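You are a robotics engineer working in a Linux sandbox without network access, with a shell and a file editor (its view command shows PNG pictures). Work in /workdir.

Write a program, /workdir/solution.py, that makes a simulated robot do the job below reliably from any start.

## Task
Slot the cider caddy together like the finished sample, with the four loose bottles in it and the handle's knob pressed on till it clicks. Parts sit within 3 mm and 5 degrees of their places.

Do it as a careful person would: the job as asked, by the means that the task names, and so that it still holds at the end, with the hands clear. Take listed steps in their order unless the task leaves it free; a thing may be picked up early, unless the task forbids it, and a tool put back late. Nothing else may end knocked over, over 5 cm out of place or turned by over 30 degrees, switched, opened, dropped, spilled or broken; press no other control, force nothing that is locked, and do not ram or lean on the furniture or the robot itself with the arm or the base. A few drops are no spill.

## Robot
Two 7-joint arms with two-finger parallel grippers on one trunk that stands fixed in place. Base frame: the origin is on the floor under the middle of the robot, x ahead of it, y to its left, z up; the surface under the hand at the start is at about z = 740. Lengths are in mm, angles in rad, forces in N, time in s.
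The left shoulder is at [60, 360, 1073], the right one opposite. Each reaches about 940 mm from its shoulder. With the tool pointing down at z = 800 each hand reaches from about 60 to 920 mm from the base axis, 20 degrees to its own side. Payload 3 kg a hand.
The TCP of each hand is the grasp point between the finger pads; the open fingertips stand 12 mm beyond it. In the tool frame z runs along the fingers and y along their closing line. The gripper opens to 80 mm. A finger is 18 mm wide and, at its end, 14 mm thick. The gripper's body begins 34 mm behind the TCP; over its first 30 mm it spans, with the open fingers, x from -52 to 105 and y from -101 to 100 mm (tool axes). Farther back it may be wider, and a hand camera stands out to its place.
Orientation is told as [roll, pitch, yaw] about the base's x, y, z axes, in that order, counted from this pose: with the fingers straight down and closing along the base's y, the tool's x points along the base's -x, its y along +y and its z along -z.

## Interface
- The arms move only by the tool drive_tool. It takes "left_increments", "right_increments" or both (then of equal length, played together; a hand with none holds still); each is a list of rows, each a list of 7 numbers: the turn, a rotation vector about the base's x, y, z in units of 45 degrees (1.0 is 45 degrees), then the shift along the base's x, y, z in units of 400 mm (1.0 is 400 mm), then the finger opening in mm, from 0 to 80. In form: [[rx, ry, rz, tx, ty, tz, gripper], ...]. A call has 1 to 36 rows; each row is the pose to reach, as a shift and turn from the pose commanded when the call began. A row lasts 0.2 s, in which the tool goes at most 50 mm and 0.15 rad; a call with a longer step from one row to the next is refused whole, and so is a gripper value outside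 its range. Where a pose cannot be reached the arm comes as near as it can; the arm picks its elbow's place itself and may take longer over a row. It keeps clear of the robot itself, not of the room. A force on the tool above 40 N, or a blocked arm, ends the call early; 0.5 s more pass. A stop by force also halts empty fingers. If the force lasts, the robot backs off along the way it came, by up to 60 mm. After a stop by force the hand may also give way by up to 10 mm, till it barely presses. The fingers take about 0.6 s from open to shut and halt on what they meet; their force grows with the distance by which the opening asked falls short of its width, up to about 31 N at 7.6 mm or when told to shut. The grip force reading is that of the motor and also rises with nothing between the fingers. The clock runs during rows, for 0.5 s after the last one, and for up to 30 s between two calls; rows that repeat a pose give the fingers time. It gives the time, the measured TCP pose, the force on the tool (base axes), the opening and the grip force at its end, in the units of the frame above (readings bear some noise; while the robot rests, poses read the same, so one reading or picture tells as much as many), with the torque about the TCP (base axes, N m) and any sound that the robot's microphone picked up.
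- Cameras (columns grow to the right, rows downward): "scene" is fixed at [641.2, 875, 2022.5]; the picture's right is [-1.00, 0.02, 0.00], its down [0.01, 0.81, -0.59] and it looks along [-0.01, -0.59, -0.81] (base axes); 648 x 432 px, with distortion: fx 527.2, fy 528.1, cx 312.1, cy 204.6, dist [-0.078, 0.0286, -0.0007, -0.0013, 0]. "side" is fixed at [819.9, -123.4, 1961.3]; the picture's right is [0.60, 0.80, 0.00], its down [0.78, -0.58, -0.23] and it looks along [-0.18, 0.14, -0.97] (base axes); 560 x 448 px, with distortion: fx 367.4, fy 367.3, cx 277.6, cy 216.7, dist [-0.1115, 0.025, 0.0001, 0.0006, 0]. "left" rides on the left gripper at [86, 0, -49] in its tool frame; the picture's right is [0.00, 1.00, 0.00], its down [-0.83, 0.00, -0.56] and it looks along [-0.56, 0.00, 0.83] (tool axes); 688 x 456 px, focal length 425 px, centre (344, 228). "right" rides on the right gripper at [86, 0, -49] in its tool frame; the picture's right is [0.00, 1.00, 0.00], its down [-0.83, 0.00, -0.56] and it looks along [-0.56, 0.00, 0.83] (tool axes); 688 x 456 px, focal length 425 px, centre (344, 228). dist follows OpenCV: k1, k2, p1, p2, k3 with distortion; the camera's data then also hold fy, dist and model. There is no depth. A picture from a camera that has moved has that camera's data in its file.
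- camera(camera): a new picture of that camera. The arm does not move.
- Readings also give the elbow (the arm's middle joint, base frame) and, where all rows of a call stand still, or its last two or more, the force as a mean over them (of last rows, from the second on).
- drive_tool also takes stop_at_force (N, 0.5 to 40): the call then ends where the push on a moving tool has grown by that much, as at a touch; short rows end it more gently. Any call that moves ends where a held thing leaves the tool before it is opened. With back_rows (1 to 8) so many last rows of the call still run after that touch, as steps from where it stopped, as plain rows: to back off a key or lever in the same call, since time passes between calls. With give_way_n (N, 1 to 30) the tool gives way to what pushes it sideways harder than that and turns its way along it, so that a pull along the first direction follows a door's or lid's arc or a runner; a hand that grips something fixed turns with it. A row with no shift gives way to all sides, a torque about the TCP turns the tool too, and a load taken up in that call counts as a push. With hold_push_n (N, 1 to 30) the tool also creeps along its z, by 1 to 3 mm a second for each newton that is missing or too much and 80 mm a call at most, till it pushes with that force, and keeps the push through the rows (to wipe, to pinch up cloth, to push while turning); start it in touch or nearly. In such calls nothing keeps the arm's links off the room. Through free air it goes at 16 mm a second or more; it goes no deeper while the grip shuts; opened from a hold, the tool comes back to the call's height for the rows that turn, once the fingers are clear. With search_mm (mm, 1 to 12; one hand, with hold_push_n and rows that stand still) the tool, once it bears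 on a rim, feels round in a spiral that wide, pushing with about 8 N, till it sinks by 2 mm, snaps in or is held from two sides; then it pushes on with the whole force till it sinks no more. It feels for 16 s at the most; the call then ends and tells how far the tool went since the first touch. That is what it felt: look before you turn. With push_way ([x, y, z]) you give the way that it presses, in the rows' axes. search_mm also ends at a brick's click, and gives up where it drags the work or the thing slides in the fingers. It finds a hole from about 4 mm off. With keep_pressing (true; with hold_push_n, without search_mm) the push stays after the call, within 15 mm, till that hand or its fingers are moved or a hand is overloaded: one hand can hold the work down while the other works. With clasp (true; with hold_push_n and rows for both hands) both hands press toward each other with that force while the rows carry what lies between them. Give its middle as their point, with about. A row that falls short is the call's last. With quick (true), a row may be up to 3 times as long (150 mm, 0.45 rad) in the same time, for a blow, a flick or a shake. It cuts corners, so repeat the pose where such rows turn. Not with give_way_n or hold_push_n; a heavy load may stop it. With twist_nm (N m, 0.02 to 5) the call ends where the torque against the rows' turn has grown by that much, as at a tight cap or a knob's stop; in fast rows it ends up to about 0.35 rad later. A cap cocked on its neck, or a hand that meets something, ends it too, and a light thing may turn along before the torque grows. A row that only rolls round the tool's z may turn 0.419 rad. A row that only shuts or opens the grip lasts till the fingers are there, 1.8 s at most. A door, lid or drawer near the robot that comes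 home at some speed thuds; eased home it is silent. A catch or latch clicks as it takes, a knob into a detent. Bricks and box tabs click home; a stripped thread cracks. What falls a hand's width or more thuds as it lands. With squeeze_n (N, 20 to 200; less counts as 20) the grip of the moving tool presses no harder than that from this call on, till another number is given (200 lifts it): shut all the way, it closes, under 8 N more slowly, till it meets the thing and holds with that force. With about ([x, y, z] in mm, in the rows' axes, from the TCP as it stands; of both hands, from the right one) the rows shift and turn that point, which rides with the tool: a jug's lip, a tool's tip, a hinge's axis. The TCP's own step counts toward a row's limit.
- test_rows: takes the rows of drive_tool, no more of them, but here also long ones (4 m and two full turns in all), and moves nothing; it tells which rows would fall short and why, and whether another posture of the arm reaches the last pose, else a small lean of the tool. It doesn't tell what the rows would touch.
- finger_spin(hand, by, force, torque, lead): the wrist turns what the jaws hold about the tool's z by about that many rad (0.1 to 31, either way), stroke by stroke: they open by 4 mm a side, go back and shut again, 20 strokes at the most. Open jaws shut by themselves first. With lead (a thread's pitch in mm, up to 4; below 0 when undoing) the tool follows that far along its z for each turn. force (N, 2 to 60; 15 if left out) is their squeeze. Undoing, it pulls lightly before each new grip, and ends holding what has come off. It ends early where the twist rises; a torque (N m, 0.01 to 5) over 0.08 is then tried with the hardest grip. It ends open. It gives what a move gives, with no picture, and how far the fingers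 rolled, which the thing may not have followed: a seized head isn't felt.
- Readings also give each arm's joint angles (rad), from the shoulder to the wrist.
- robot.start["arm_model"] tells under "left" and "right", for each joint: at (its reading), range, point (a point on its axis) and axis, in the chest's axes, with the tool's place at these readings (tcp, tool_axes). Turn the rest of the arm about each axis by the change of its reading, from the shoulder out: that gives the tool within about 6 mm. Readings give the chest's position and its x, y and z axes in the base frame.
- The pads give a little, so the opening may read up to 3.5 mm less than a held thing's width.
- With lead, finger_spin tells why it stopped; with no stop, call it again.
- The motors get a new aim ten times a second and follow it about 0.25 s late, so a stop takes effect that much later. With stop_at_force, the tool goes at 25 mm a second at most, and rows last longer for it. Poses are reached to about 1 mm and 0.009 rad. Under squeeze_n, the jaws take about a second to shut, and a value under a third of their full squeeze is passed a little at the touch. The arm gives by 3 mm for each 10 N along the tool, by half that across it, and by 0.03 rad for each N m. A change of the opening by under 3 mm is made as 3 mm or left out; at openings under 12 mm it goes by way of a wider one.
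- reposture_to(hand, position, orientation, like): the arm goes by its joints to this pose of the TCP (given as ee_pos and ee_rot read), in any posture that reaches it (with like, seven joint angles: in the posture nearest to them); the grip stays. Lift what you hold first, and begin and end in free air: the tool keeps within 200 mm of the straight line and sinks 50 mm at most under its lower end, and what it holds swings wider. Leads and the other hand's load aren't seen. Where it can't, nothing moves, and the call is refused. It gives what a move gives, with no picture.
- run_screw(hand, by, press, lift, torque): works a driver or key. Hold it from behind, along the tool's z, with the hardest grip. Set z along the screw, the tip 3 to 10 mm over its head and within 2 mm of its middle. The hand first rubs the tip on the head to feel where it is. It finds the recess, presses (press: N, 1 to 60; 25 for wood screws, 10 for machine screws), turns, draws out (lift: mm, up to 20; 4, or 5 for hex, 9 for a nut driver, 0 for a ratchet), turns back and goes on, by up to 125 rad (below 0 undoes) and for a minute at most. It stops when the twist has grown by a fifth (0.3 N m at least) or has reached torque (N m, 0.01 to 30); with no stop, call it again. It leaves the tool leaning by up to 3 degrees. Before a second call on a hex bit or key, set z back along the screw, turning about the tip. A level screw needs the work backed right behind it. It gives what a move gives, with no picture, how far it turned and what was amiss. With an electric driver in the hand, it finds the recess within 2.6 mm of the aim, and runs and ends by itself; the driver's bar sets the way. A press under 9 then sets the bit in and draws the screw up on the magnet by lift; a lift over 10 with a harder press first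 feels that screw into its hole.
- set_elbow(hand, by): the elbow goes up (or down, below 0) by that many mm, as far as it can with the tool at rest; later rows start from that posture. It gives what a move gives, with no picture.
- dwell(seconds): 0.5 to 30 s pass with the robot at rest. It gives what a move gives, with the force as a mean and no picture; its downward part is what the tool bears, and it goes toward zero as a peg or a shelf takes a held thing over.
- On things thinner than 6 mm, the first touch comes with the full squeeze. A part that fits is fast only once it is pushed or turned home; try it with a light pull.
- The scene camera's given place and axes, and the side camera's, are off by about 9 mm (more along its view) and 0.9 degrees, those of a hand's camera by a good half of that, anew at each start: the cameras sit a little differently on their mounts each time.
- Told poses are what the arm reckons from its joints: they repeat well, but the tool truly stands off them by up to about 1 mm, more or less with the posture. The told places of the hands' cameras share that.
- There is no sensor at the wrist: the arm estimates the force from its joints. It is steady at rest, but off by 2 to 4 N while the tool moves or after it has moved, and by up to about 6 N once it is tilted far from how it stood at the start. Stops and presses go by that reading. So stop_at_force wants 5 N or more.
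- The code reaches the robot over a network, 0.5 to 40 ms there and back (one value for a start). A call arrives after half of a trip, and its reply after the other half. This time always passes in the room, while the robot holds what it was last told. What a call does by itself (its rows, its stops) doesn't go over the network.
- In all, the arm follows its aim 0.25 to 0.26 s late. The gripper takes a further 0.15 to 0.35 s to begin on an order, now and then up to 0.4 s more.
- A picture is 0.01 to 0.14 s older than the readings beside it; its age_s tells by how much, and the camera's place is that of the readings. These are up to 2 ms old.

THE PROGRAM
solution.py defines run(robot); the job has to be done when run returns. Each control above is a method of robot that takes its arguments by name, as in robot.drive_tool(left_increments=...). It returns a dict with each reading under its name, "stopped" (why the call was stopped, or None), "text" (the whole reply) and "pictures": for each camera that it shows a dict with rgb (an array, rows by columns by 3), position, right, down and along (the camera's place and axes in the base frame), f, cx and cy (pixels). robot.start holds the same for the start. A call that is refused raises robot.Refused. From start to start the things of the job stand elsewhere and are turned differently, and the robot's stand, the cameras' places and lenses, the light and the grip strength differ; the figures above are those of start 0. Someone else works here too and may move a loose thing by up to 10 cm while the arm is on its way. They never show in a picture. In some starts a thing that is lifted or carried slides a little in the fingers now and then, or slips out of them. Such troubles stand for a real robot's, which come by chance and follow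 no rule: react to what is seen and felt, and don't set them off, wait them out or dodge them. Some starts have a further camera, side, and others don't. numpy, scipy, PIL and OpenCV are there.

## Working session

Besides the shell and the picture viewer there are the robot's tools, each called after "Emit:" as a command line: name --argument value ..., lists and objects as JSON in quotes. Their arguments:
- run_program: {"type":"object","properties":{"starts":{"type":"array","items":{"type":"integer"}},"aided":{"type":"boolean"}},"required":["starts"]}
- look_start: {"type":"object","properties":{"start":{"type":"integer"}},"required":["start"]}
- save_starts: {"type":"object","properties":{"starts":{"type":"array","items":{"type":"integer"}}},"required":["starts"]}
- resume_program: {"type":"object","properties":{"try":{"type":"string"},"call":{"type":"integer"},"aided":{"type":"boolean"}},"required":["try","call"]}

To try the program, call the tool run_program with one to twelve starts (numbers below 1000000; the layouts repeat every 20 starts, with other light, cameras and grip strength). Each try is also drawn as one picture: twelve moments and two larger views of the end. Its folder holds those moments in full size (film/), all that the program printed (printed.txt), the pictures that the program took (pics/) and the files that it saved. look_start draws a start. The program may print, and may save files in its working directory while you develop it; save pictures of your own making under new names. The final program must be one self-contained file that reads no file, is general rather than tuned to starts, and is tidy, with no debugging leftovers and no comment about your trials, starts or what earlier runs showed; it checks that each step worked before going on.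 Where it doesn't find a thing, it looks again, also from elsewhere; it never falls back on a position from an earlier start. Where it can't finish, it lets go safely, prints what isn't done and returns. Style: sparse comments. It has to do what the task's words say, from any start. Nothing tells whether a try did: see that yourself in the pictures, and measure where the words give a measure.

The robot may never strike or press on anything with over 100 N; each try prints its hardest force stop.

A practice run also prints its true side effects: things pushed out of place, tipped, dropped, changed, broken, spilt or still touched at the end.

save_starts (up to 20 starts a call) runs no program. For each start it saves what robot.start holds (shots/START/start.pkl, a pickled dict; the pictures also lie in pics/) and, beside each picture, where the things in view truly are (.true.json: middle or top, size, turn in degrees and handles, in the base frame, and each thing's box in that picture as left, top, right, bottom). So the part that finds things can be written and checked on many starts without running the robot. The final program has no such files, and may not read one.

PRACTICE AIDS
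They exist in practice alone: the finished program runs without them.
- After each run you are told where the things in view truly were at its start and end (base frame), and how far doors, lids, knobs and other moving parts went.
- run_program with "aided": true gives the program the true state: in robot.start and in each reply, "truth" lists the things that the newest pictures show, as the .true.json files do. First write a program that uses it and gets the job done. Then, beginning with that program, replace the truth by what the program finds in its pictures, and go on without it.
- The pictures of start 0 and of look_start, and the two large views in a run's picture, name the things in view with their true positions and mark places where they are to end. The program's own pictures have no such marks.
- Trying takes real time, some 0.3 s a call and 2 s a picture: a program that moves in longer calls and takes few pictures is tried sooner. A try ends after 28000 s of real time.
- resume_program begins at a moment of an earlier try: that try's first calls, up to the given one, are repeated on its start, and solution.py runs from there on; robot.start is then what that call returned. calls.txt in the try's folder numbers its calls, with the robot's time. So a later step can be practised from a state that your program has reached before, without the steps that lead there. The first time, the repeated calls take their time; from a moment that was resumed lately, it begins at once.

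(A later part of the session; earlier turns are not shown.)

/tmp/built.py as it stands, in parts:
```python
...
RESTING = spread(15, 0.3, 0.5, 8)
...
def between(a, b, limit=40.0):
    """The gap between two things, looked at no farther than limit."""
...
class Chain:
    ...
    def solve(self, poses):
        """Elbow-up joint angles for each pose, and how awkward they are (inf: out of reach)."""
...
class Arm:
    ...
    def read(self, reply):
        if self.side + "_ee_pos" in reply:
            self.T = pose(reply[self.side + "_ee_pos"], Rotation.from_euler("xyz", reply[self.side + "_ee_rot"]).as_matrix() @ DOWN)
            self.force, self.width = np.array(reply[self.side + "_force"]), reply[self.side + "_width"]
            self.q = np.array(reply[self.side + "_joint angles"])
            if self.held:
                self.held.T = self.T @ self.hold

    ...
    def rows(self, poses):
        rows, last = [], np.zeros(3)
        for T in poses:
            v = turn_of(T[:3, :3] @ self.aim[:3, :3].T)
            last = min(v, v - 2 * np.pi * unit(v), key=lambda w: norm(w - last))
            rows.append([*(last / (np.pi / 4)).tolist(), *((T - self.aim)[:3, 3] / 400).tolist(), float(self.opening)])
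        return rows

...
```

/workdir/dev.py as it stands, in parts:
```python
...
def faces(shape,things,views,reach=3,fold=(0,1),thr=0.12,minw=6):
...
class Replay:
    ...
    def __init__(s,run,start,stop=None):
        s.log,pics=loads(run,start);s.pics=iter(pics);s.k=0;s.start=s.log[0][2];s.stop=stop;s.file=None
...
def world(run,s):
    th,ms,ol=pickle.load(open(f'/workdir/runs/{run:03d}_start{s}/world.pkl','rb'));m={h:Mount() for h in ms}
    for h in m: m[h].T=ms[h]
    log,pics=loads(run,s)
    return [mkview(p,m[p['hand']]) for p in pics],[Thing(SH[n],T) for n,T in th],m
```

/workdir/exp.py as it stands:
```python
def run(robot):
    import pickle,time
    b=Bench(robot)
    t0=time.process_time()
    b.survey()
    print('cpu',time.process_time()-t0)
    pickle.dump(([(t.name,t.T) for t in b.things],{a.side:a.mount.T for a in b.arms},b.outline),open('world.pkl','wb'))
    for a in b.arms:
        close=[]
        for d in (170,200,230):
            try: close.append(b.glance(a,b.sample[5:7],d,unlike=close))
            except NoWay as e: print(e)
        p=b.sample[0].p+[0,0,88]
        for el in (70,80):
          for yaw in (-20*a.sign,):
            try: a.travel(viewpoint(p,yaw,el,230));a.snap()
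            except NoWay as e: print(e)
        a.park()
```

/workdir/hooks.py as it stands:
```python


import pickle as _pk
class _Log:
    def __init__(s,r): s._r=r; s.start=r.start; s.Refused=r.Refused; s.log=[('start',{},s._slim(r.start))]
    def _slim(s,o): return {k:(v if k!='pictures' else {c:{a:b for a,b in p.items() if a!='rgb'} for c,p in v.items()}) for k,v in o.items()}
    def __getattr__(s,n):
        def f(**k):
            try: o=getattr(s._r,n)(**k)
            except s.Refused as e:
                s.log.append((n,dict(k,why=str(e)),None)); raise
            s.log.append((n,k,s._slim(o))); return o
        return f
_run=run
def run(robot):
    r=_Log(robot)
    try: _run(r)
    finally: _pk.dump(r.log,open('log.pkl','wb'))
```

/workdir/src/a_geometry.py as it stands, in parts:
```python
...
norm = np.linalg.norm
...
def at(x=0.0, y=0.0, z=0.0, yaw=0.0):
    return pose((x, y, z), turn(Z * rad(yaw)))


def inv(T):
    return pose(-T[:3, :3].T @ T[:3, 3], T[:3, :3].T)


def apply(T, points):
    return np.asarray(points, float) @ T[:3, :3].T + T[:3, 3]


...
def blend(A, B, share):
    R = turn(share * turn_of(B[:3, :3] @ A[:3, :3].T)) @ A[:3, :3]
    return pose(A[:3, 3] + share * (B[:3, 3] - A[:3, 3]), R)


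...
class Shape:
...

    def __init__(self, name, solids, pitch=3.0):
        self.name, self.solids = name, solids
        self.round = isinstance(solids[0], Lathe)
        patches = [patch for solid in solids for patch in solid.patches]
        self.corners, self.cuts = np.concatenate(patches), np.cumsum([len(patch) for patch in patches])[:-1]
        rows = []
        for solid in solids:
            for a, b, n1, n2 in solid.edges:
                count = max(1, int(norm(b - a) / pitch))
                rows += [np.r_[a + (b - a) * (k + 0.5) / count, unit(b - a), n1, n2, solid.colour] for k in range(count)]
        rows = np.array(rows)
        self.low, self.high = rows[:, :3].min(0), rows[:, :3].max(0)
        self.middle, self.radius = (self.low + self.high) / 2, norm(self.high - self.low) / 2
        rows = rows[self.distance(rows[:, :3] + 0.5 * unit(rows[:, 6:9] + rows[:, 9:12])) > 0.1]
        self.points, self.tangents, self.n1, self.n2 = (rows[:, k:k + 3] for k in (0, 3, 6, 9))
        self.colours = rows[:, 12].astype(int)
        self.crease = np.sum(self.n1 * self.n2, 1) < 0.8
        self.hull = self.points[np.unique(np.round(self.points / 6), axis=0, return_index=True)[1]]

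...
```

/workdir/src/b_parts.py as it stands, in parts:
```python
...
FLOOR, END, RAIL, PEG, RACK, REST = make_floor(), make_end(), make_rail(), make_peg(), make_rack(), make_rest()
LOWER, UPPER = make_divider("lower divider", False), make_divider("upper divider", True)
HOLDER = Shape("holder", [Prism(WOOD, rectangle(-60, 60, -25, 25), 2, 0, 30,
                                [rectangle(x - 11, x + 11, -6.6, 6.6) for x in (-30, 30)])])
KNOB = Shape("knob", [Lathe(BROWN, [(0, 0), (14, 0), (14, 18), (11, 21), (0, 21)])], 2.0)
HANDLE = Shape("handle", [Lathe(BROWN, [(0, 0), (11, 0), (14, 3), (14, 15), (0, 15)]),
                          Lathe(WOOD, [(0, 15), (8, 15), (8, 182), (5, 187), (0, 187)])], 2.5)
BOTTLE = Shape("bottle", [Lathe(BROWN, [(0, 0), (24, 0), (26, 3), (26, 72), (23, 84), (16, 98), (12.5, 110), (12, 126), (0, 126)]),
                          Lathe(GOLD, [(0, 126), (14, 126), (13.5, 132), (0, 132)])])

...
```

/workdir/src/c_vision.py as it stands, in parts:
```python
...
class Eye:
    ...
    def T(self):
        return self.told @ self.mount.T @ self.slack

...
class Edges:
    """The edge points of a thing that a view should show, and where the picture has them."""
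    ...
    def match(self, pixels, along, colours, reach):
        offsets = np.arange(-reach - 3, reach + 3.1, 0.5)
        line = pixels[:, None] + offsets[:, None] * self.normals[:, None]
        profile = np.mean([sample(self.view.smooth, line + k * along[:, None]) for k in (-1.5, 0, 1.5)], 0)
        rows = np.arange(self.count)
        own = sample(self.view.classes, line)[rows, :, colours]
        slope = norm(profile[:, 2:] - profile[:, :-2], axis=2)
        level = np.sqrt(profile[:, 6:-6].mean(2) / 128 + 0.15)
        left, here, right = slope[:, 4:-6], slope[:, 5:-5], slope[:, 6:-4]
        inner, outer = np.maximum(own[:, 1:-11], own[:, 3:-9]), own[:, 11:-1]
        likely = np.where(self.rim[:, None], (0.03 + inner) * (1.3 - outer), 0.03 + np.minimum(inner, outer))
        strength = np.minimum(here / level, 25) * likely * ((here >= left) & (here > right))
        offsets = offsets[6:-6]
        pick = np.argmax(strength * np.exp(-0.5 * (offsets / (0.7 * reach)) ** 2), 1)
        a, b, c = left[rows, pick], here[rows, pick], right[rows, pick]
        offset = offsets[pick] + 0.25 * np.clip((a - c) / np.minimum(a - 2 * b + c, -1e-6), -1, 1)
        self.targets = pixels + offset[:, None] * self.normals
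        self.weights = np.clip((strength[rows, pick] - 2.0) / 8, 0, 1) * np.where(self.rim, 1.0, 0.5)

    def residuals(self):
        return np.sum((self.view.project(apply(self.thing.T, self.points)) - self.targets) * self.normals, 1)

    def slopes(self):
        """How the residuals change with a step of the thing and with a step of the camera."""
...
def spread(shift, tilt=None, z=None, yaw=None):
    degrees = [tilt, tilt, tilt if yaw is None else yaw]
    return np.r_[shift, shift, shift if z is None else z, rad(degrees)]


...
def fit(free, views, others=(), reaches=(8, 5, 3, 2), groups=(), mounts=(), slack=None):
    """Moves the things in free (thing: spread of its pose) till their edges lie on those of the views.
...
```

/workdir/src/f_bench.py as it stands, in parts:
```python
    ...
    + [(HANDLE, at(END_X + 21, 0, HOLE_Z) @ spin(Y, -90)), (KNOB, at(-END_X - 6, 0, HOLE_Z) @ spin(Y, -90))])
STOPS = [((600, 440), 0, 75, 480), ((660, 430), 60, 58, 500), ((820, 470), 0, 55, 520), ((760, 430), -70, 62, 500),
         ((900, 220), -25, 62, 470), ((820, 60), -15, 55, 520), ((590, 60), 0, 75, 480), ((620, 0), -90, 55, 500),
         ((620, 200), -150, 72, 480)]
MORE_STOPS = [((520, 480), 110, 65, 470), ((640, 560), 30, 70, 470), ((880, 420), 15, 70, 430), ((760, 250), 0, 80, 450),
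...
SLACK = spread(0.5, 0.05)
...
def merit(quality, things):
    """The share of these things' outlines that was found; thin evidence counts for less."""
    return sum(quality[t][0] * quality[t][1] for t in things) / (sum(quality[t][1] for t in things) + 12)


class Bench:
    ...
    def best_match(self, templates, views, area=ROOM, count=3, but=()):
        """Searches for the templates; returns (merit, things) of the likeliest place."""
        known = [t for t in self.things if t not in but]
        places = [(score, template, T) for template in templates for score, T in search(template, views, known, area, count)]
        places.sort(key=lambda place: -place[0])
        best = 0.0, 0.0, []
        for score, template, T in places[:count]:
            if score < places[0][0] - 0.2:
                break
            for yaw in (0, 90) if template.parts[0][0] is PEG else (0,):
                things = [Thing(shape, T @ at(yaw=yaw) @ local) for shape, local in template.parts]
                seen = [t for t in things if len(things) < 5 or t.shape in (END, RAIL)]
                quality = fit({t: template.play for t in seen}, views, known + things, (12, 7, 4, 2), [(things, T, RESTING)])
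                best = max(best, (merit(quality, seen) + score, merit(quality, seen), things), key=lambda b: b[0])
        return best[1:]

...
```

View /workdir/v/m.png

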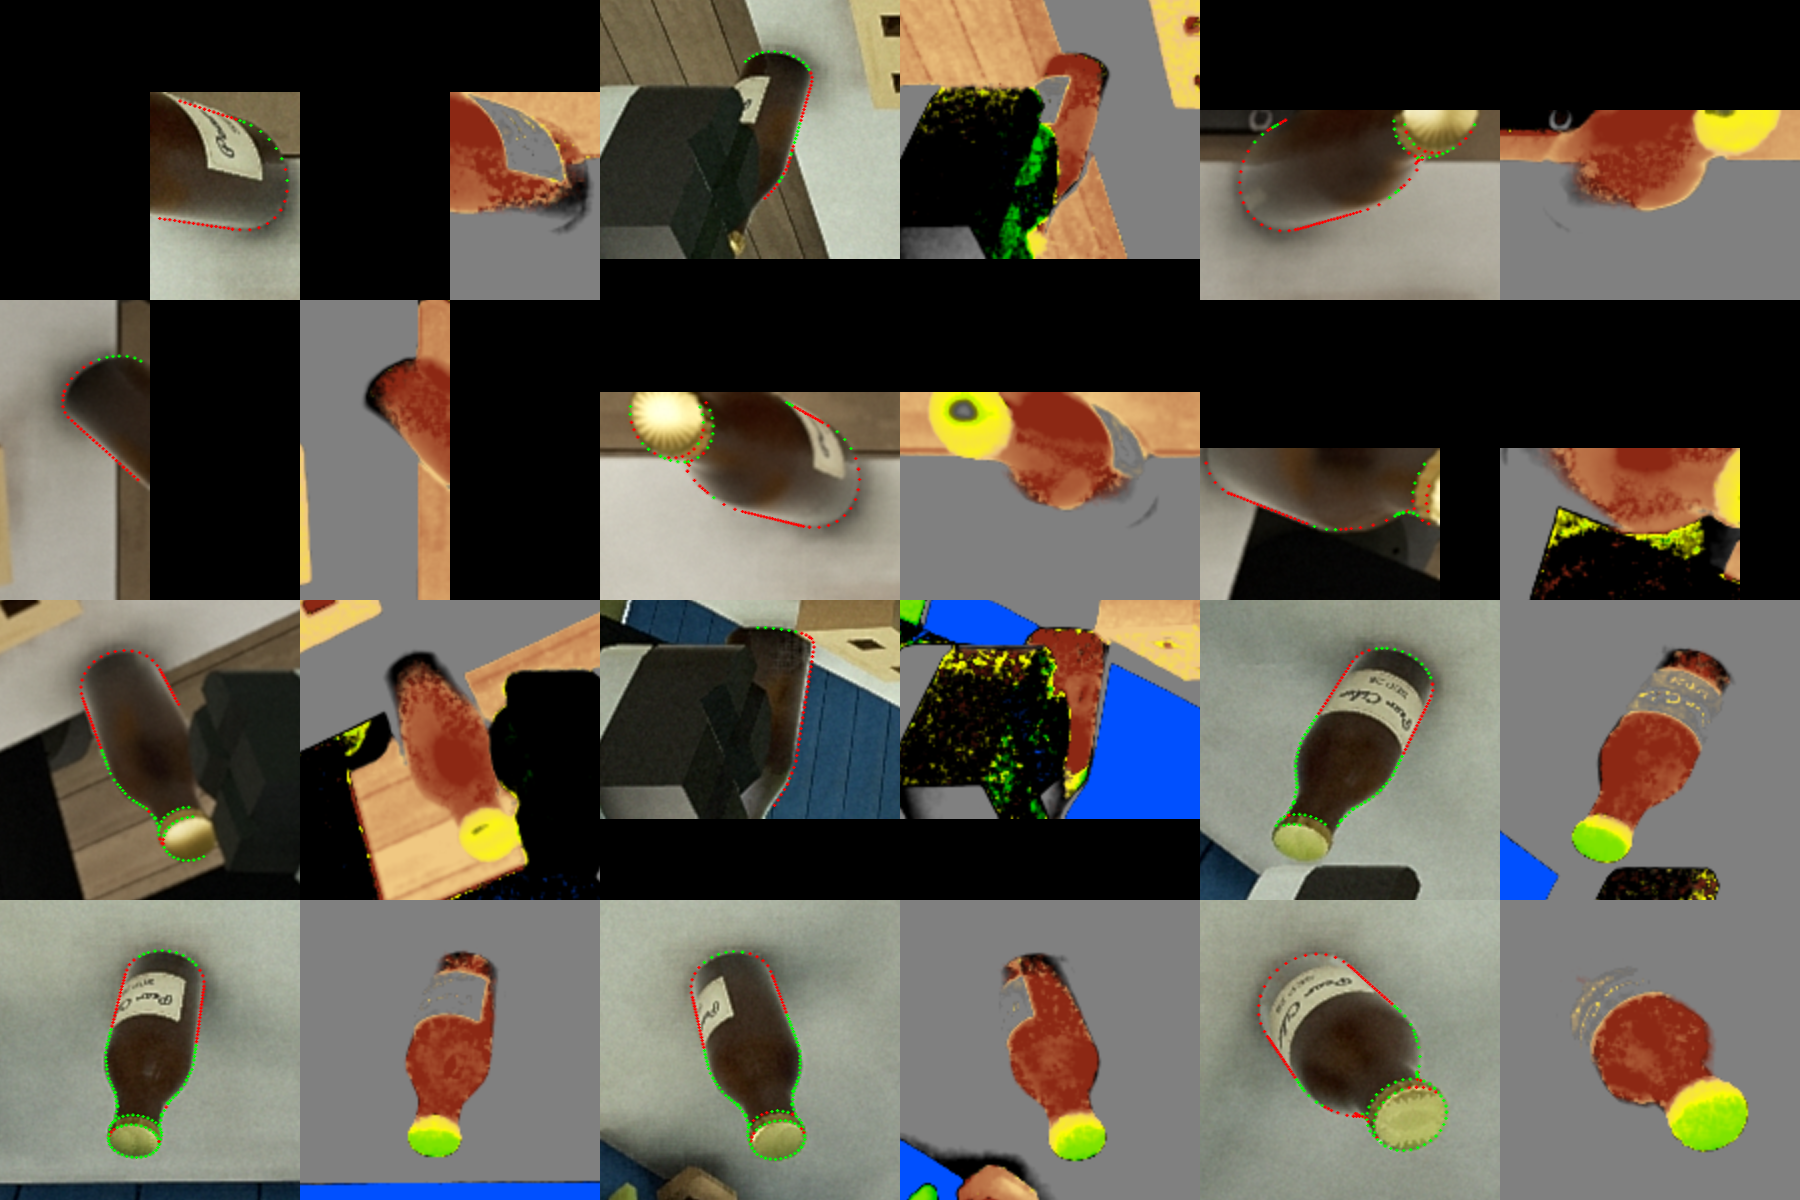

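```bash
cd /workdir && python - <<'EOF'
p='src/f_bench.py';s=open(p).read()
s=s.replace('''                best = max(best, (merit(quality, seen) + score, merit(quality, seen), things), key=lambda b: b[0])
''','''                if min((between(a, b, 5) for a in things for b in known if a.shape is b.shape), default=0) >= 0:
                    best = max(best, (merit(quality, seen) + score, merit(quality, seen), things), key=lambda b: b[0])
''')
s=s.replace("if min((between(a, b, 5) for a in things for b in known if a.shape is b.shape), default=0) >= 0:","if not any(a.shape is b.shape and norm(a.middle - b.middle) < 20 for a in things for b in known):")
s=s.replace("((600, 440), 0, 75, 480)","((560, 450), 0, 75, 480)").replace("((590, 60), 0, 75, 480)","((560, 60), 0, 75, 480)").replace("((620, 200), -150, 72, 480)]","((500, 250), -165, 66, 480)]")
open(p,'w').write(s)
p='src/a_geometry.py';s=open(p).read()
s=s.replace('''    def __init__(self, name, solids, pitch=3.0):
        self.name, self.solids = name, solids''','''    def __init__(self, name, solids, pitch=3.0, sheen=0.03):
        self.name, self.solids, self.sheen = name, solids, sheen''')
open(p,'w').write(s)
p='src/c_vision.py';s=open(p).read()
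s=s.replace("(0.03 + inner) * (1.3 - outer)","(self.thing.shape.sheen + inner) * (1.3 - outer)")
open(p,'w').write(s)
p='src/b_parts.py';s=open(p).read()
s=s.replace("(13.5, 132), (0, 132)])])","(13.5, 132), (0, 132)])], sheen=0.25)")
open(p,'w').write(s)
EOF
cat > t.py <<'EOF'
from dev import *
import dev
V=[];TH=[]
class Multi(list): pass
acc={}
def faces_multi(shape,data,**k):
    # merge starts by giving faces() per-view thing lists
    import types
    keys={};rows=[];lathe=shape.round;fold=k.get('fold',(0,1));bz=k.get('bz',10 if lathe else 25)
    def key(p,n):
        p=p.copy();n=n.copy()
        if lathe:
            r=np.hypot(*p[:2]);n=np.array([(n[:2]@p[:2])/r,0,n[2]]);p=np.array([r,0,p[2]])
        for a in fold:
            if p[a]<0: p[a]*=-1;n[a]*=-1
        n=np.round(n,1 if lathe else 2)+0.
        kk=(tuple(n.tolist()),round(float(n@p)*2)/2 if np.abs(n).max()>.99 and not (lathe and n[0]) else ('z',int(p[2]//bz)*bz))
        return keys.setdefault(kk,len(keys))
    for views,things,free in data:
      for v in views:
        for t in free:
            if t.shape is not shape or not v.faces(t): continue
            e=Edges(v,t,[o for o in things if o is not t],3)
            if not e.count: continue
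            r=e.residuals();J=e.slopes()[0][:,:3]
            for i,k_ in enumerate(e.index):
                n1,n2=shape.n1[k_],shape.n2[k_]
                if e.weights[i]<.2: continue
                c=[J[i]@n1/2,J[i]@n2/2] if n1@n2>.95 else J[i]@np.linalg.pinv(np.array([n1,n2]))
                rows.append((key(shape.points[k_],n1),key(shape.points[k_],n2),c[0],c[1],r[i],e.weights[i]))
    A=np.zeros((len(rows),len(keys)));r=np.array([x[4] for x in rows]);w0=np.array([x[5] for x in rows])
    for i,x in enumerate(rows): A[i,x[0]]+=x[2];A[i,x[1]]+=x[3]
    d=np.zeros(len(keys))
    for s in (3,2,1,.7,.5,.5):
        w=w0/(1+((r+A@d)/s)**2);H=A.T@(w[:,None]*A)+np.eye(len(keys))*.5;d=-np.linalg.solve(H,A.T@(w*r))
    sd=np.sqrt(np.diag(np.linalg.inv(H)))
    print('==',shape.name,'; '.join(f"{k_[0]} {k_[1]} {d[i]:+.1f}" for k_,i in sorted(keys.items(),key=lambda x:str(x[0])) if abs(d[i])>.2 and sd[i]<.3))
import inspect
if __name__=='__main__':
  data=[]
  for s in (13,14,17,18,19):
    vs,th,m=world(8,s);free=th[:1]+th[16:]
    fit({t:spread(2,1,.5) for t in free},vs[:24],th,(3,2),slack={v:SLACK for v in vs[:24]})
    data.append((vs[:24],th,free))
  for sh in (FLOOR,END,RAIL,LOWER,UPPER,PEG,KNOB,HANDLE,BOTTLE,HOLDER): faces_multi(sh,data)
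  for sh in (RACK,REST): faces_multi(sh,data,fold=(0,))
  for s in (17,19):
    vs,th,m=world(8,s);sam=th[1:16];vs=vs[24:]+vs[:24]
    fit({t:spread(2,1,1) for t in sam},vs,th,(6,4,2,2),slack={v:SLACK for v in vs},groups=[(sam,sam[0].T,RESTING)])
    F=blend(sam[1].T,sam[2].T,.5)@at(yaw=-90)
    print([(t.name,np.round(apply(inv(F),t.p),1).tolist()) for t in sam])
EOF
python t.py; sed -n '/^def faces_multi/,/^import inspect/p' t.py | head -n -1 >> dev.py
```

```text
== floor (-1.0, 0.0, 0.0) -110.0 -0.3; (-1.0, 0.0, 0.0) -42.0 -0.3; (-1.0, 0.0, 0.0) -99.5 -0.4; (0.0, 0.0, -1.0) -16.0 -0.3; (0.0, 0.0, -1.0) -18.0 -0.7; (0.0, 0.0, -1.0) 0.0 -0.2; (0.0, 0.0, 1.0) 26.0 -0.6; (0.55, 0.83, 0.0) ('z', 0) +0.3; (0.55, 0.83, 0.0) ('z', 25) +0.5; (1.0, 0.0, 0.0) 110.0 +0.4; (1.0, 0.0, 0.0) 65.5 +0.6
== end (-0.13, 0.0, -0.99) ('z', 175) -0.2; (-0.13, 0.0, 0.99) ('z', 150) +0.6; (-0.38, 0.0, 0.92) ('z', 150) +0.6; (-0.61, 0.0, 0.79) ('z', 150) +0.5; (-0.79, 0.0, 0.61) ('z', 150) +0.5; (-0.89, 0.0, 0.46) ('z', 100) +0.4; (-0.89, 0.0, 0.46) ('z', 75) +0.3; (-0.92, 0.0, 0.38) ('z', 175) +0.4; (-0.99, 0.0, -0.13) ('z', 175) +0.3; (-0.99, 0.0, 0.13) ('z', 175) +0.4; (0.0, 0.0, -1.0) 0.0 -0.3; (0.0, 0.0, 1.0) 202.0 +0.5; (0.0, 0.0, 1.0) 75.0 +0.5; (0.8, 0.0, 0.6) ('z', 175) -0.3; (0.8, 0.0, 0.6) ('z', 200) -0.7; (0.91, 0.0, 0.41) ('z', 100) -0.2; (0.91, 0.0, 0.41) ('z', 150) -0.2
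== rail (0.0, 0.0, -1.0) -25.0 -0.3; (0.0, 0.0, -1.0) 0.0 -0.3; (1.0, 0.0, 0.0) 65.5 -0.3
== lower divider (-0.86, 0.0, 0.51) ('z', 50) +0.4
== upper divider (0.0, 0.0, -1.0) 0.0 -0.3
== peg (0.0, 0.0, -1.0) -26.0 +1.7; (0.0, 0.0, -1.0) 0.0 -0.2; (0.0, 1.0, 0.0) 10.0 -0.2; (0.93, 0.0, -0.37) ('z', 0) -0.3; (1.0, 0.0, 0.0) 13.0 -0.3
== knob (0.0, 0.0, -1.0) 0.0 -0.5
== handle (0.0, 0.0, -1.0) 0.0 +0.2; (0.0, 0.0, 1.0) 15.0 +0.4; (1.0, 0.0, 0.0) ('z', 0) -0.3; (1.0, 0.0, 0.0) ('z', 10) -0.3
== bottle (0.0, 0.0, -1.0) -126.0 -0.5; (0.0, 0.0, 1.0) 132.0 -0.3; (0.8, 0.0, -0.6) ('z', 0) -0.2; (0.9, 0.0, 0.4) ('z', 80) -1.3; (0.9, 0.0, 0.4) ('z', 90) -0.9; (1.0, 0.0, 0.0) ('z', 10) -0.2; (1.0, 0.0, 0.0) ('z', 20) -1.7; (1.0, 0.0, 0.0) ('z', 30) -1.6; (1.0, 0.0, 0.0) ('z', 40) -1.4; (1.0, 0.0, 0.0) ('z', 50) -1.0; (1.0, 0.0, 0.0) ('z', 60) -0.8; (1.0, 0.0, 0.0) ('z', 70) -0.9; (1.0, 0.0, 0.3) ('z', 100) -0.6; (1.0, 0.0, 0.3) ('z', 110) +0.2; (1.0, 0.0, 0.3) ('z', 90) -1.1
== holder (1.0, 0.0, 0.0) 19.0 +0.3
== rack (0.0, -1.0, 0.0) -4.5 -0.8; (0.0, -1.0, 0.0) -61.5 -0.3; (0.0, 0.0, -1.0) -8.0 +7.0; (0.0, 0.0, -1.0) 0.0 -0.5; (0.0, 0.0, 1.0) 8.0 +0.6; (0.0, 1.0, 0.0) -59.5 -0.3
== rest (-1.0, 0.0, 0.0) -49.0 -0.2; (0.0, -1.0, 0.0) -9.0 -0.8; (0.0, 0.0, -1.0) -5.0 +2.0; (0.0, 0.0, -1.0) 0.0 -0.3; (0.0, 0.0, 1.0) 25.0 -0.2; (0.0, 0.0, 1.0) 5.0 -0.3; (0.0, 1.0, 0.0) -9.0 -0.4
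[('floor', [0.1, 0.2, -0.3]), ('end', [72.3, 0.1, -0.0]), ('end', [-72.3, -0.1, 0.0]), ('rail', [0.0, 69.2, 49.9]), ('rail', [-0.1, -69.2, 49.7]), ('lower divider', [-1.4, 0.4, 27.9]), ('upper divider', [0.1, 1.4, 28.7]), ('peg', [89.2, 0.4, 2.8]), ('peg', [-88.9, -0.1, 2.8]), ('bottle', [33.1, 35.1, 27.7]), ('bottle', [36.5, -31.6, 27.5]), ('bottle', [-32.5, 36.1, 27.7]), ('bottle', [-36.2, -34.7, 26.3]), ('handle', [94.4, 0.1, 179.7]), ('knob', [-78.5, -0.0, 179.7])]
[('floor', [-0.0, 0.3, -0.0]), ('end', [72.3, 0.0, -0.1]), ('end', [-72.3, -0.0, 0.1]), ('rail', [0.0, 69.2, 50.0]), ('rail', [-0.3, -69.3, 49.8]), ('lower divider', [0.3, 0.4, 28.0]), ('upper divider', [-0.2, 0.3, 28.3]), ('peg', [88.8, 0.4, 2.7]), ('peg', [-88.9, 0.1, 3.2]), ('bottle', [34.4, 35.5, 27.7]), ('bottle', [35.2, -32.1, 27.4]), ('bottle', [-35.3, 37.2, 28.0]), ('bottle', [-35.8, -34.8, 27.0]), ('handle', [94.6, 0.3, 179.7]), ('knob', [-78.4, 0.2, 179.8])]
```

```bash
cd /workdir && ls -la . src && cat bexp.sh && wc -l src/*.py
```

```text
.:
total 38792
drwxr-xr-x  8 agent agent     4096 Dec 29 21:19 .
drwxr-xr-x 22 root  root      4096 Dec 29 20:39 ..
-rw-r--r--  1 agent agent       56 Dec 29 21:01 bexp.sh
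-rw-r--r--  1 agent agent     9084 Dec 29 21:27 dev.py
-rw-r--r--  1 agent agent      655 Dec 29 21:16 exp.py
-rw-r--r--  1 agent agent     1358 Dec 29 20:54 exp_base.py
-rw-r--r--  1 agent agent      650 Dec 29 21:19 hooks.py
-rw-r--r--  1 agent agent 39437086 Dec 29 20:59 lab.pkl
-rw-r--r--  1 agent agent     1579 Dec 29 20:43 lay.py
-rw-r--r--  1 agent agent      659 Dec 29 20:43 mont.py
drwxr-xr-x  2 agent agent     4096 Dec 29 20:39 pics
-rw-r--r--  1 agent agent     1272 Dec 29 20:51 rect.py
-rw-r--r--  1 agent agent    98163 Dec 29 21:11 res.pkl
drwxr-xr-x 26 agent agent     4096 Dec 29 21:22 runs
drwxr-xr-x 22 agent agent     4096 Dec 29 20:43 shots
-rw-r--r--  1 agent agent    76031 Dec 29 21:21 solution.py
drwxr-xr-x  2 agent agent     4096 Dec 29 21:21 src
drwxr-xr-x  3 agent agent     4096 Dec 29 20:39 start0
-rw-r--r--  1 agent agent     2586 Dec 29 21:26 t.py
-rw-r--r--  1 agent agent      741 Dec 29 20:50 t1.py
-rw-r--r--  1 agent agent      716 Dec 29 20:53 t2.py
-rw-r--r--  1 agent agent     1608 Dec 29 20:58 t3.py
-rw-r--r--  1 agent agent     1096 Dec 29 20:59 t4.py
-rw-r--r--  1 agent agent     1054 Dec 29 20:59 t5.py
-rw-r--r--  1 agent agent      439 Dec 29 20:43 tl.py
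drwxr-xr-x  2 agent agent     4096 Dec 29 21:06 v

src:
total 108
drwxr-xr-x 2 agent agent  4096 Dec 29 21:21 .
drwxr-xr-x 8 agent agent  4096 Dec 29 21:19 ..
-rw-r--r-- 1 agent agent  8780 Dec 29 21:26 a_geometry.py
-rw-r--r-- 1 agent agent  3691 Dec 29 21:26 b_parts.py
-rw-r--r-- 1 agent agent  1444 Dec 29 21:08 c0_colour.py
-rw-r--r-- 1 agent agent 11104 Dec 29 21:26 c_vision.py
-rw-r--r-- 1 agent agent  4668 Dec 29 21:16 d_search.py
-rw-r--r-- 1 agent agent 14355 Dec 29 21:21 e_arm.py
-rw-r--r-- 1 agent agent  8559 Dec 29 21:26 f_bench.py
-rw-r--r-- 1 agent agent  9256 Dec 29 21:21 g_plan.py
-rw-r--r-- 1 agent agent 12879 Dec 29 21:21 h_job.py
-rw-r--r-- 1 agent agent   169 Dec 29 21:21 z_note.py
cd /workdir; cat src/*.py exp.py hooks.py > solution.py
  234 src/a_geometry.py
   70 src/b_parts.py
   26 src/c0_colour.py
  227 src/c_vision.py
   83 src/d_search.py
  304 src/e_arm.py
  156 src/f_bench.py
  181 src/g_plan.py
  273 src/h_job.py
    5 src/z_note.py
 1559 total
```

```bash
cd /workdir && cat src/a_geometry.py src/b_parts.py
```

```text
"""Slots the cider caddy together with two arms, guided by the hand cameras."""
import itertools

import cv2
import numpy as np
from scipy import ndimage
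from scipy.spatial.transform import Rotation

TABLE = 740.0
X, Y, Z = np.eye(3)
DOWN = np.diag([-1.0, 1.0, -1.0])
rad = np.radians
norm = np.linalg.norm


# ---------------------------------------------------------------- poses

def pose(p=(0, 0, 0), R=None):
    T = np.eye(4)
    T[:3, 3] = p
    if R is not None:
        T[:3, :3] = R
    return T


def turn(v):
    return cv2.Rodrigues(np.asarray(v, float))[0]


def turn_of(R):
    return Rotation.from_matrix(R[:3, :3]).as_rotvec()


def spin(axis, degrees):
    return pose(R=turn(axis * rad(degrees)))


def at(x=0.0, y=0.0, z=0.0, yaw=0.0):
    return pose((x, y, z), turn(Z * rad(yaw)))


def inv(T):
    return pose(-T[:3, :3].T @ T[:3, 3], T[:3, :3].T)


def apply(T, points):
    return np.asarray(points, float) @ T[:3, :3].T + T[:3, 3]


def shifted(T, by):
    return pose(T[:3, 3] + by, T[:3, :3])


def nudged(T, step):
    return T @ pose(step[:3], turn(step[3:]))


def step_between(A, B):
    D = inv(A) @ B
    return np.r_[D[:3, 3], turn_of(D)]


def gap(A, B):
    step = step_between(A, B)
    return norm(step[:3]), np.degrees(norm(step[3:]))


def blend(A, B, share):
    R = turn(share * turn_of(B[:3, :3] @ A[:3, :3].T)) @ A[:3, :3]
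    return pose(A[:3, 3] + share * (B[:3, 3] - A[:3, 3]), R)


def heading(T):
    return np.degrees(np.arctan2(T[1, 0], T[0, 0]))


def unit(v):
    return v / np.maximum(norm(v, axis=-1, keepdims=True), 1e-9)


def wrap(degrees, period=360):
    return (degrees + period / 2) % period - period / 2


# ---------------------------------------------------------------- solids

class Outline:
    """Signed distance to a polygon with holes, from a raster."""
    CELL, RIM = 0.25, 12.0

    def __init__(self, loops):
        self.low = loops[0].min(0) - self.RIM
        self.high = loops[0].max(0) + self.RIM
        size = ((self.high - self.low) / self.CELL).astype(int) + 2
        solid = np.zeros(size[::-1], np.uint8)
        for k, loop in enumerate(loops):
            corners = np.round((loop - self.low) / self.CELL * 16).astype(np.int32)
            cv2.fillPoly(solid, [corners], int(k == 0), shift=4)
        outer, inner = (cv2.distanceTransform(m, cv2.DIST_L2, cv2.DIST_MASK_PRECISE) for m in (1 - solid, solid))
        self.field = np.where(solid, 1 - inner, outer) * self.CELL

    def distance(self, u, v):
        cu, cv = np.clip(u, self.low[0], self.high[0]), np.clip(v, self.low[1], self.high[1])
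        d = self.field[((cv - self.low[1]) / self.CELL + 0.5).astype(int), ((cu - self.low[0]) / self.CELL + 0.5).astype(int)]
        out = np.hypot(u - cu, v - cv)
        return np.where(out > 0, np.maximum(np.hypot(d, out), out + self.RIM), d)


def oriented(loop, sign):
    loop = np.array(loop, float)
    area = np.sum(loop[:, 0] * np.roll(loop[:, 1], -1) - loop[:, 1] * np.roll(loop[:, 0], -1))
    return loop if area * sign > 0 else loop[::-1]


class Prism:
    """A polygon with holes, drawn out along one axis."""

    def __init__(self, colour, outline, axis, low, high, holes=()):
        self.colour, self.axis, self.low, self.high = colour, axis, low, high
        self.uv = [k for k in range(3) if k != axis]
        loops = [oriented(outline, 1)] + [oriented(h, -1) for h in holes]
        self.outline = Outline(loops)
        self.edges, self.patches = [], []
        w = np.eye(3)[axis]
        for loop in loops:
            corners = np.zeros((len(loop), 3))
            corners[:, self.uv] = loop
            if loop is loops[0]:
                self.patches += [corners + low * w, corners + high * w]
                self.patches += [np.array([a + low * w, b + low * w, b + high * w, a + high * w])
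                                 for a, b in zip(corners, np.roll(corners, -1, 0))]
            side = np.roll(loop, -1, 0) - loop
            normals = np.zeros_like(corners)
            normals[:, self.uv] = unit(side[:, ::-1] * [1, -1])
            for k, (a, b) in enumerate(zip(corners, np.roll(corners, -1, 0))):
                self.edges += [(a + low * w, b + low * w, normals[k], -w), (a + high * w, b + high * w, normals[k], w),
                               (a + low * w, a + high * w, normals[k], normals[k - 1])]

    def distance(self, p):
        flat = self.outline.distance(p[..., self.uv[0]], p[..., self.uv[1]])
        deep = np.abs(p[..., self.axis] - (self.low + self.high) / 2) - (self.high - self.low) / 2
        return np.minimum(np.maximum(flat, deep), 0) + np.hypot(np.maximum(flat, 0), np.maximum(deep, 0))


class Lathe:
    """A profile of (radius, height) turned about z."""
    SIDES = 32

    def __init__(self, colour, profile):
        self.colour = colour
        profile = np.array(profile, float)
        self.outline = Outline([np.r_[profile, profile[::-1] * [-1, 1]]])
        side = np.diff(profile, axis=0)
        normals = unit(side[:, ::-1] * [1, -1])
        step = 2 * np.pi / self.SIDES

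        def round_(q, k):
            return np.array([q[0] * np.cos(k * step), q[0] * np.sin(k * step), q[1]])

        self.edges = []
        self.patches = [np.array([round_(q, k) for k in range(0, self.SIDES, 2)]) for q in profile[1:-1]]
        self.patches += [np.array([round_(q, k) for q in profile] + [round_(q, k + self.SIDES / 2) for q in profile[::-1]])
                         for k in range(0, self.SIDES // 2, 2)]
        for k, j in itertools.product(range(self.SIDES), range(1, len(profile) - 1)):
            self.edges.append((round_(profile[j], k), round_(profile[j], k + 1),
                               round_(normals[j - 1], k + 0.5), round_(normals[j], k + 0.5)))
            if abs(normals[j][0]) > 0.1:
                self.edges.append((round_(profile[j], k), round_(profile[j + 1], k),
                                   round_(normals[j], k - 0.5), round_(normals[j], k + 0.5)))

    def distance(self, p):
        return self.outline.distance(np.hypot(p[..., 0], p[..., 1]), p[..., 2])


def rectangle(u0, u1, v0, v1):
    return [(u0, v0), (u1, v0), (u1, v1), (u0, v1)]


def circle(u, v, radius):
    return [(u + radius * np.cos(a), v + radius * np.sin(a)) for a in np.arange(24) * np.pi / 12]


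def mirrored(half):
    return half + [(-u, v) for u, v in half[::-1]]


def block(colour, x, y, z):
    return Prism(colour, rectangle(*x, *y), 2, *z)


class Shape:
    """Solids that move as one, with points along their edges and over their faces."""

    def __init__(self, name, solids, pitch=3.0, sheen=0.03):
        self.name, self.solids, self.sheen = name, solids, sheen
        self.round = isinstance(solids[0], Lathe)
        patches = [patch for solid in solids for patch in solid.patches]
        self.corners, self.cuts = np.concatenate(patches), np.cumsum([len(patch) for patch in patches])[:-1]
        rows = []
        for solid in solids:
            for a, b, n1, n2 in solid.edges:
                count = max(1, int(norm(b - a) / pitch))
                rows += [np.r_[a + (b - a) * (k + 0.5) / count, unit(b - a), n1, n2, solid.colour] for k in range(count)]
        rows = np.array(rows)
        self.low, self.high = rows[:, :3].min(0), rows[:, :3].max(0)
        self.middle, self.radius = (self.low + self.high) / 2, norm(self.high - self.low) / 2
        rows = rows[self.distance(rows[:, :3] + 0.5 * unit(rows[:, 6:9] + rows[:, 9:12])) > 0.1]
        self.points, self.tangents, self.n1, self.n2 = (rows[:, k:k + 3] for k in (0, 3, 6, 9))
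        self.colours = rows[:, 12].astype(int)
        self.crease = np.sum(self.n1 * self.n2, 1) < 0.8
        self.hull = self.points[np.unique(np.round(self.points / 6), axis=0, return_index=True)[1]]

    def distance(self, p):
        return np.min([solid.distance(p) for solid in self.solids], 0)

    def entry(self, eye, points, short=1.0):
        """Share of the way from the eye to each point at which this shape is met; inf where it is not."""
        way = points - eye
        length = norm(way, axis=1)
        with np.errstate(divide="ignore", invalid="ignore"):
            t0, t1 = (self.low - 0.2 - eye) / way, (self.high + 0.2 - eye) / way
        t = np.maximum(np.minimum(t0, t1).max(1), 0)
        last = np.minimum(np.maximum(t0, t1).min(1), 1 - short / length)
        found = np.full(len(points), np.inf)
        live = np.flatnonzero(t < last)
        for _ in range(60):
            if not len(live):
                break
            d = self.distance(eye + way[live] * t[live, None])
            met = d < -0.2
            found[live[met]] = t[live[met]]
            t[live] += np.maximum(d + 0.3, 0.8) / length[live]
            live = live[~met & (t[live] < last[live])]
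        return found


# ---------------------------------------------------------------- the kit (origins: middle of the foot)

GREY, WOOD, BLUE, GREEN, BROWN, GOLD, BLACK = range(7)
SHOULDER, BOARD_TOP = 65.3, 28.0
END_X, PEG_X, RAIL_Y, RAIL_Z, HOLE_Z, CELL = 71.3, 88.6, 69.3, 50.0, 180.0, 34.6


def make_floor():
    half = [(110, -22), (110, 22), (SHOULDER, 22), (SHOULDER, 64)]
    outline = [(SHOULDER, -64), (SHOULDER, -22)] + half
    holes = [rectangle(s * 78, s * 99.3, -6.6, 6.6) for s in (1, -1)]
    solids = [Prism(WOOD, mirrored(outline), 2, 16, BOARD_TOP, holes)]
    for s in (1, -1):
        solids.append(block(WOOD, (s * 42, s * 58), (-60, 60), (0, 16)))
        solids.append(Prism(WOOD, [(s * 110, -22), (s * 116, -18), (s * 116, 18), (s * 110, 22)], 2, 18, 26))
    return Shape("floor", solids)


def make_end():
    half = [(88, 0), (88, 100), (76, 100), (73.9, 96), (73.9, 75), (64.7, 75), (64.7, 96), (22.3, 190), (13.3, 202)]
    return Shape("end", [Prism(BLUE, mirrored(half), 1, -6, 6, [rectangle(-22.7, 22.7, 15.4, 28.6), circle(0, HOLE_Z, 8.7)])])


def make_rail():
    half = [(65.5, 0), (65.5, 25), (79.5, 25), (79.5, 0), (98, 0), (98, 50)]
    return Shape("rail", [Prism(GREEN, mirrored(half), 1, -4, 4)])


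def make_divider(name, flip):
    half = [(63, 0), (63, 60), (7, 60), (4.6, 56), (4.6, 30)]
    return Shape(name, [Prism(WOOD, [(u, 60 - v if flip else v) for u, v in mirrored(half)], 1, -4, 4)])


def make_peg():
    half = [(4, 0), (6, 5), (6, 26), (13, 26), (13, 52)]
    return Shape("peg", [Prism(BROWN, mirrored(half), 1, -10, 10)], 2.0)


def make_rack():
    walls = [(-75, -59.5), (-50.5, -4.5), (4.5, 48.5), (61.5, 75)]
    return Shape("rack", [block(BROWN, (-50, 50), (-75, 75), (0, 8))] + [block(BROWN, (-50, 50), w, (8, 28)) for w in walls])


def make_rest():
    posts = [block(WOOD, (x - 6, x + 6), (s * 8.8, s * 22), (5, 25)) for x in (-55, 55) for s in (1, -1)]
    return Shape("rest", [block(WOOD, (-70, 70), (-22, 22), (0, 5))] + posts)


FLOOR, END, RAIL, PEG, RACK, REST = make_floor(), make_end(), make_rail(), make_peg(), make_rack(), make_rest()
LOWER, UPPER = make_divider("lower divider", False), make_divider("upper divider", True)
HOLDER = Shape("holder", [Prism(WOOD, rectangle(-60, 60, -25, 25), 2, 0, 30,
                                [rectangle(x - 11, x + 11, -6.6, 6.6) for x in (-30, 30)])])
KNOB = Shape("knob", [Lathe(BROWN, [(0, 0), (14, 0), (14, 18), (11, 21), (0, 21)])], 2.0)
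HANDLE = Shape("handle", [Lathe(BROWN, [(0, 0), (11, 0), (14, 3), (14, 15), (0, 15)]),
                          Lathe(WOOD, [(0, 15), (8, 15), (8, 182), (5, 187), (0, 187)])], 2.5)
BOTTLE = Shape("bottle", [Lathe(BROWN, [(0, 0), (24, 0), (26, 3), (26, 72), (23, 84), (16, 98), (12.5, 110), (12, 126), (0, 126)]),
                          Lathe(GOLD, [(0, 126), (14, 126), (13.5, 132), (0, 132)])], sheen=0.25)

# The gripper, in the tool frame. A finger's pad lies at y = 0; BLIND is the room it may hide from the hand's camera.
FINGER = Shape("finger", [Prism(BLACK, [(0, 12), (14, 12), (14, -4), (24, -24), (24, -36), (9, -36), (8, -5), (0, -4)], 0, -9.5, 9.5)])
BLIND = Shape("blind", [Prism(BLACK, [(-1, 13.5), (16, 13.5), (17, -4), (27, -24), (27, -40), (-1, -40)], 0, -11, 11)])
PALM = Shape("palm", [
    Prism(GREY, mirrored([(93, -34), (101, -44), (101, -112)]), 0, -21, 21),
    block(GREY, (-46, 46), (-46, 46), (-250, -98)), block(GREY, (-60, 30), (-92, 92), (-150, -108)),
    block(BLACK, (-52, -21), (-15, 15), (-85, -44)),
    Prism(BLACK, [(21, -88), (68, -66), (68, -54), (88, -40), (112, -68), (92, -88), (21, -104)], 1, -18, 18)])
PAD = 4.0
LENS = pose((86, 0, -48), turn([0, 0, np.pi / 2]) @ turn([-rad(34.2), 0, 0]))
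```

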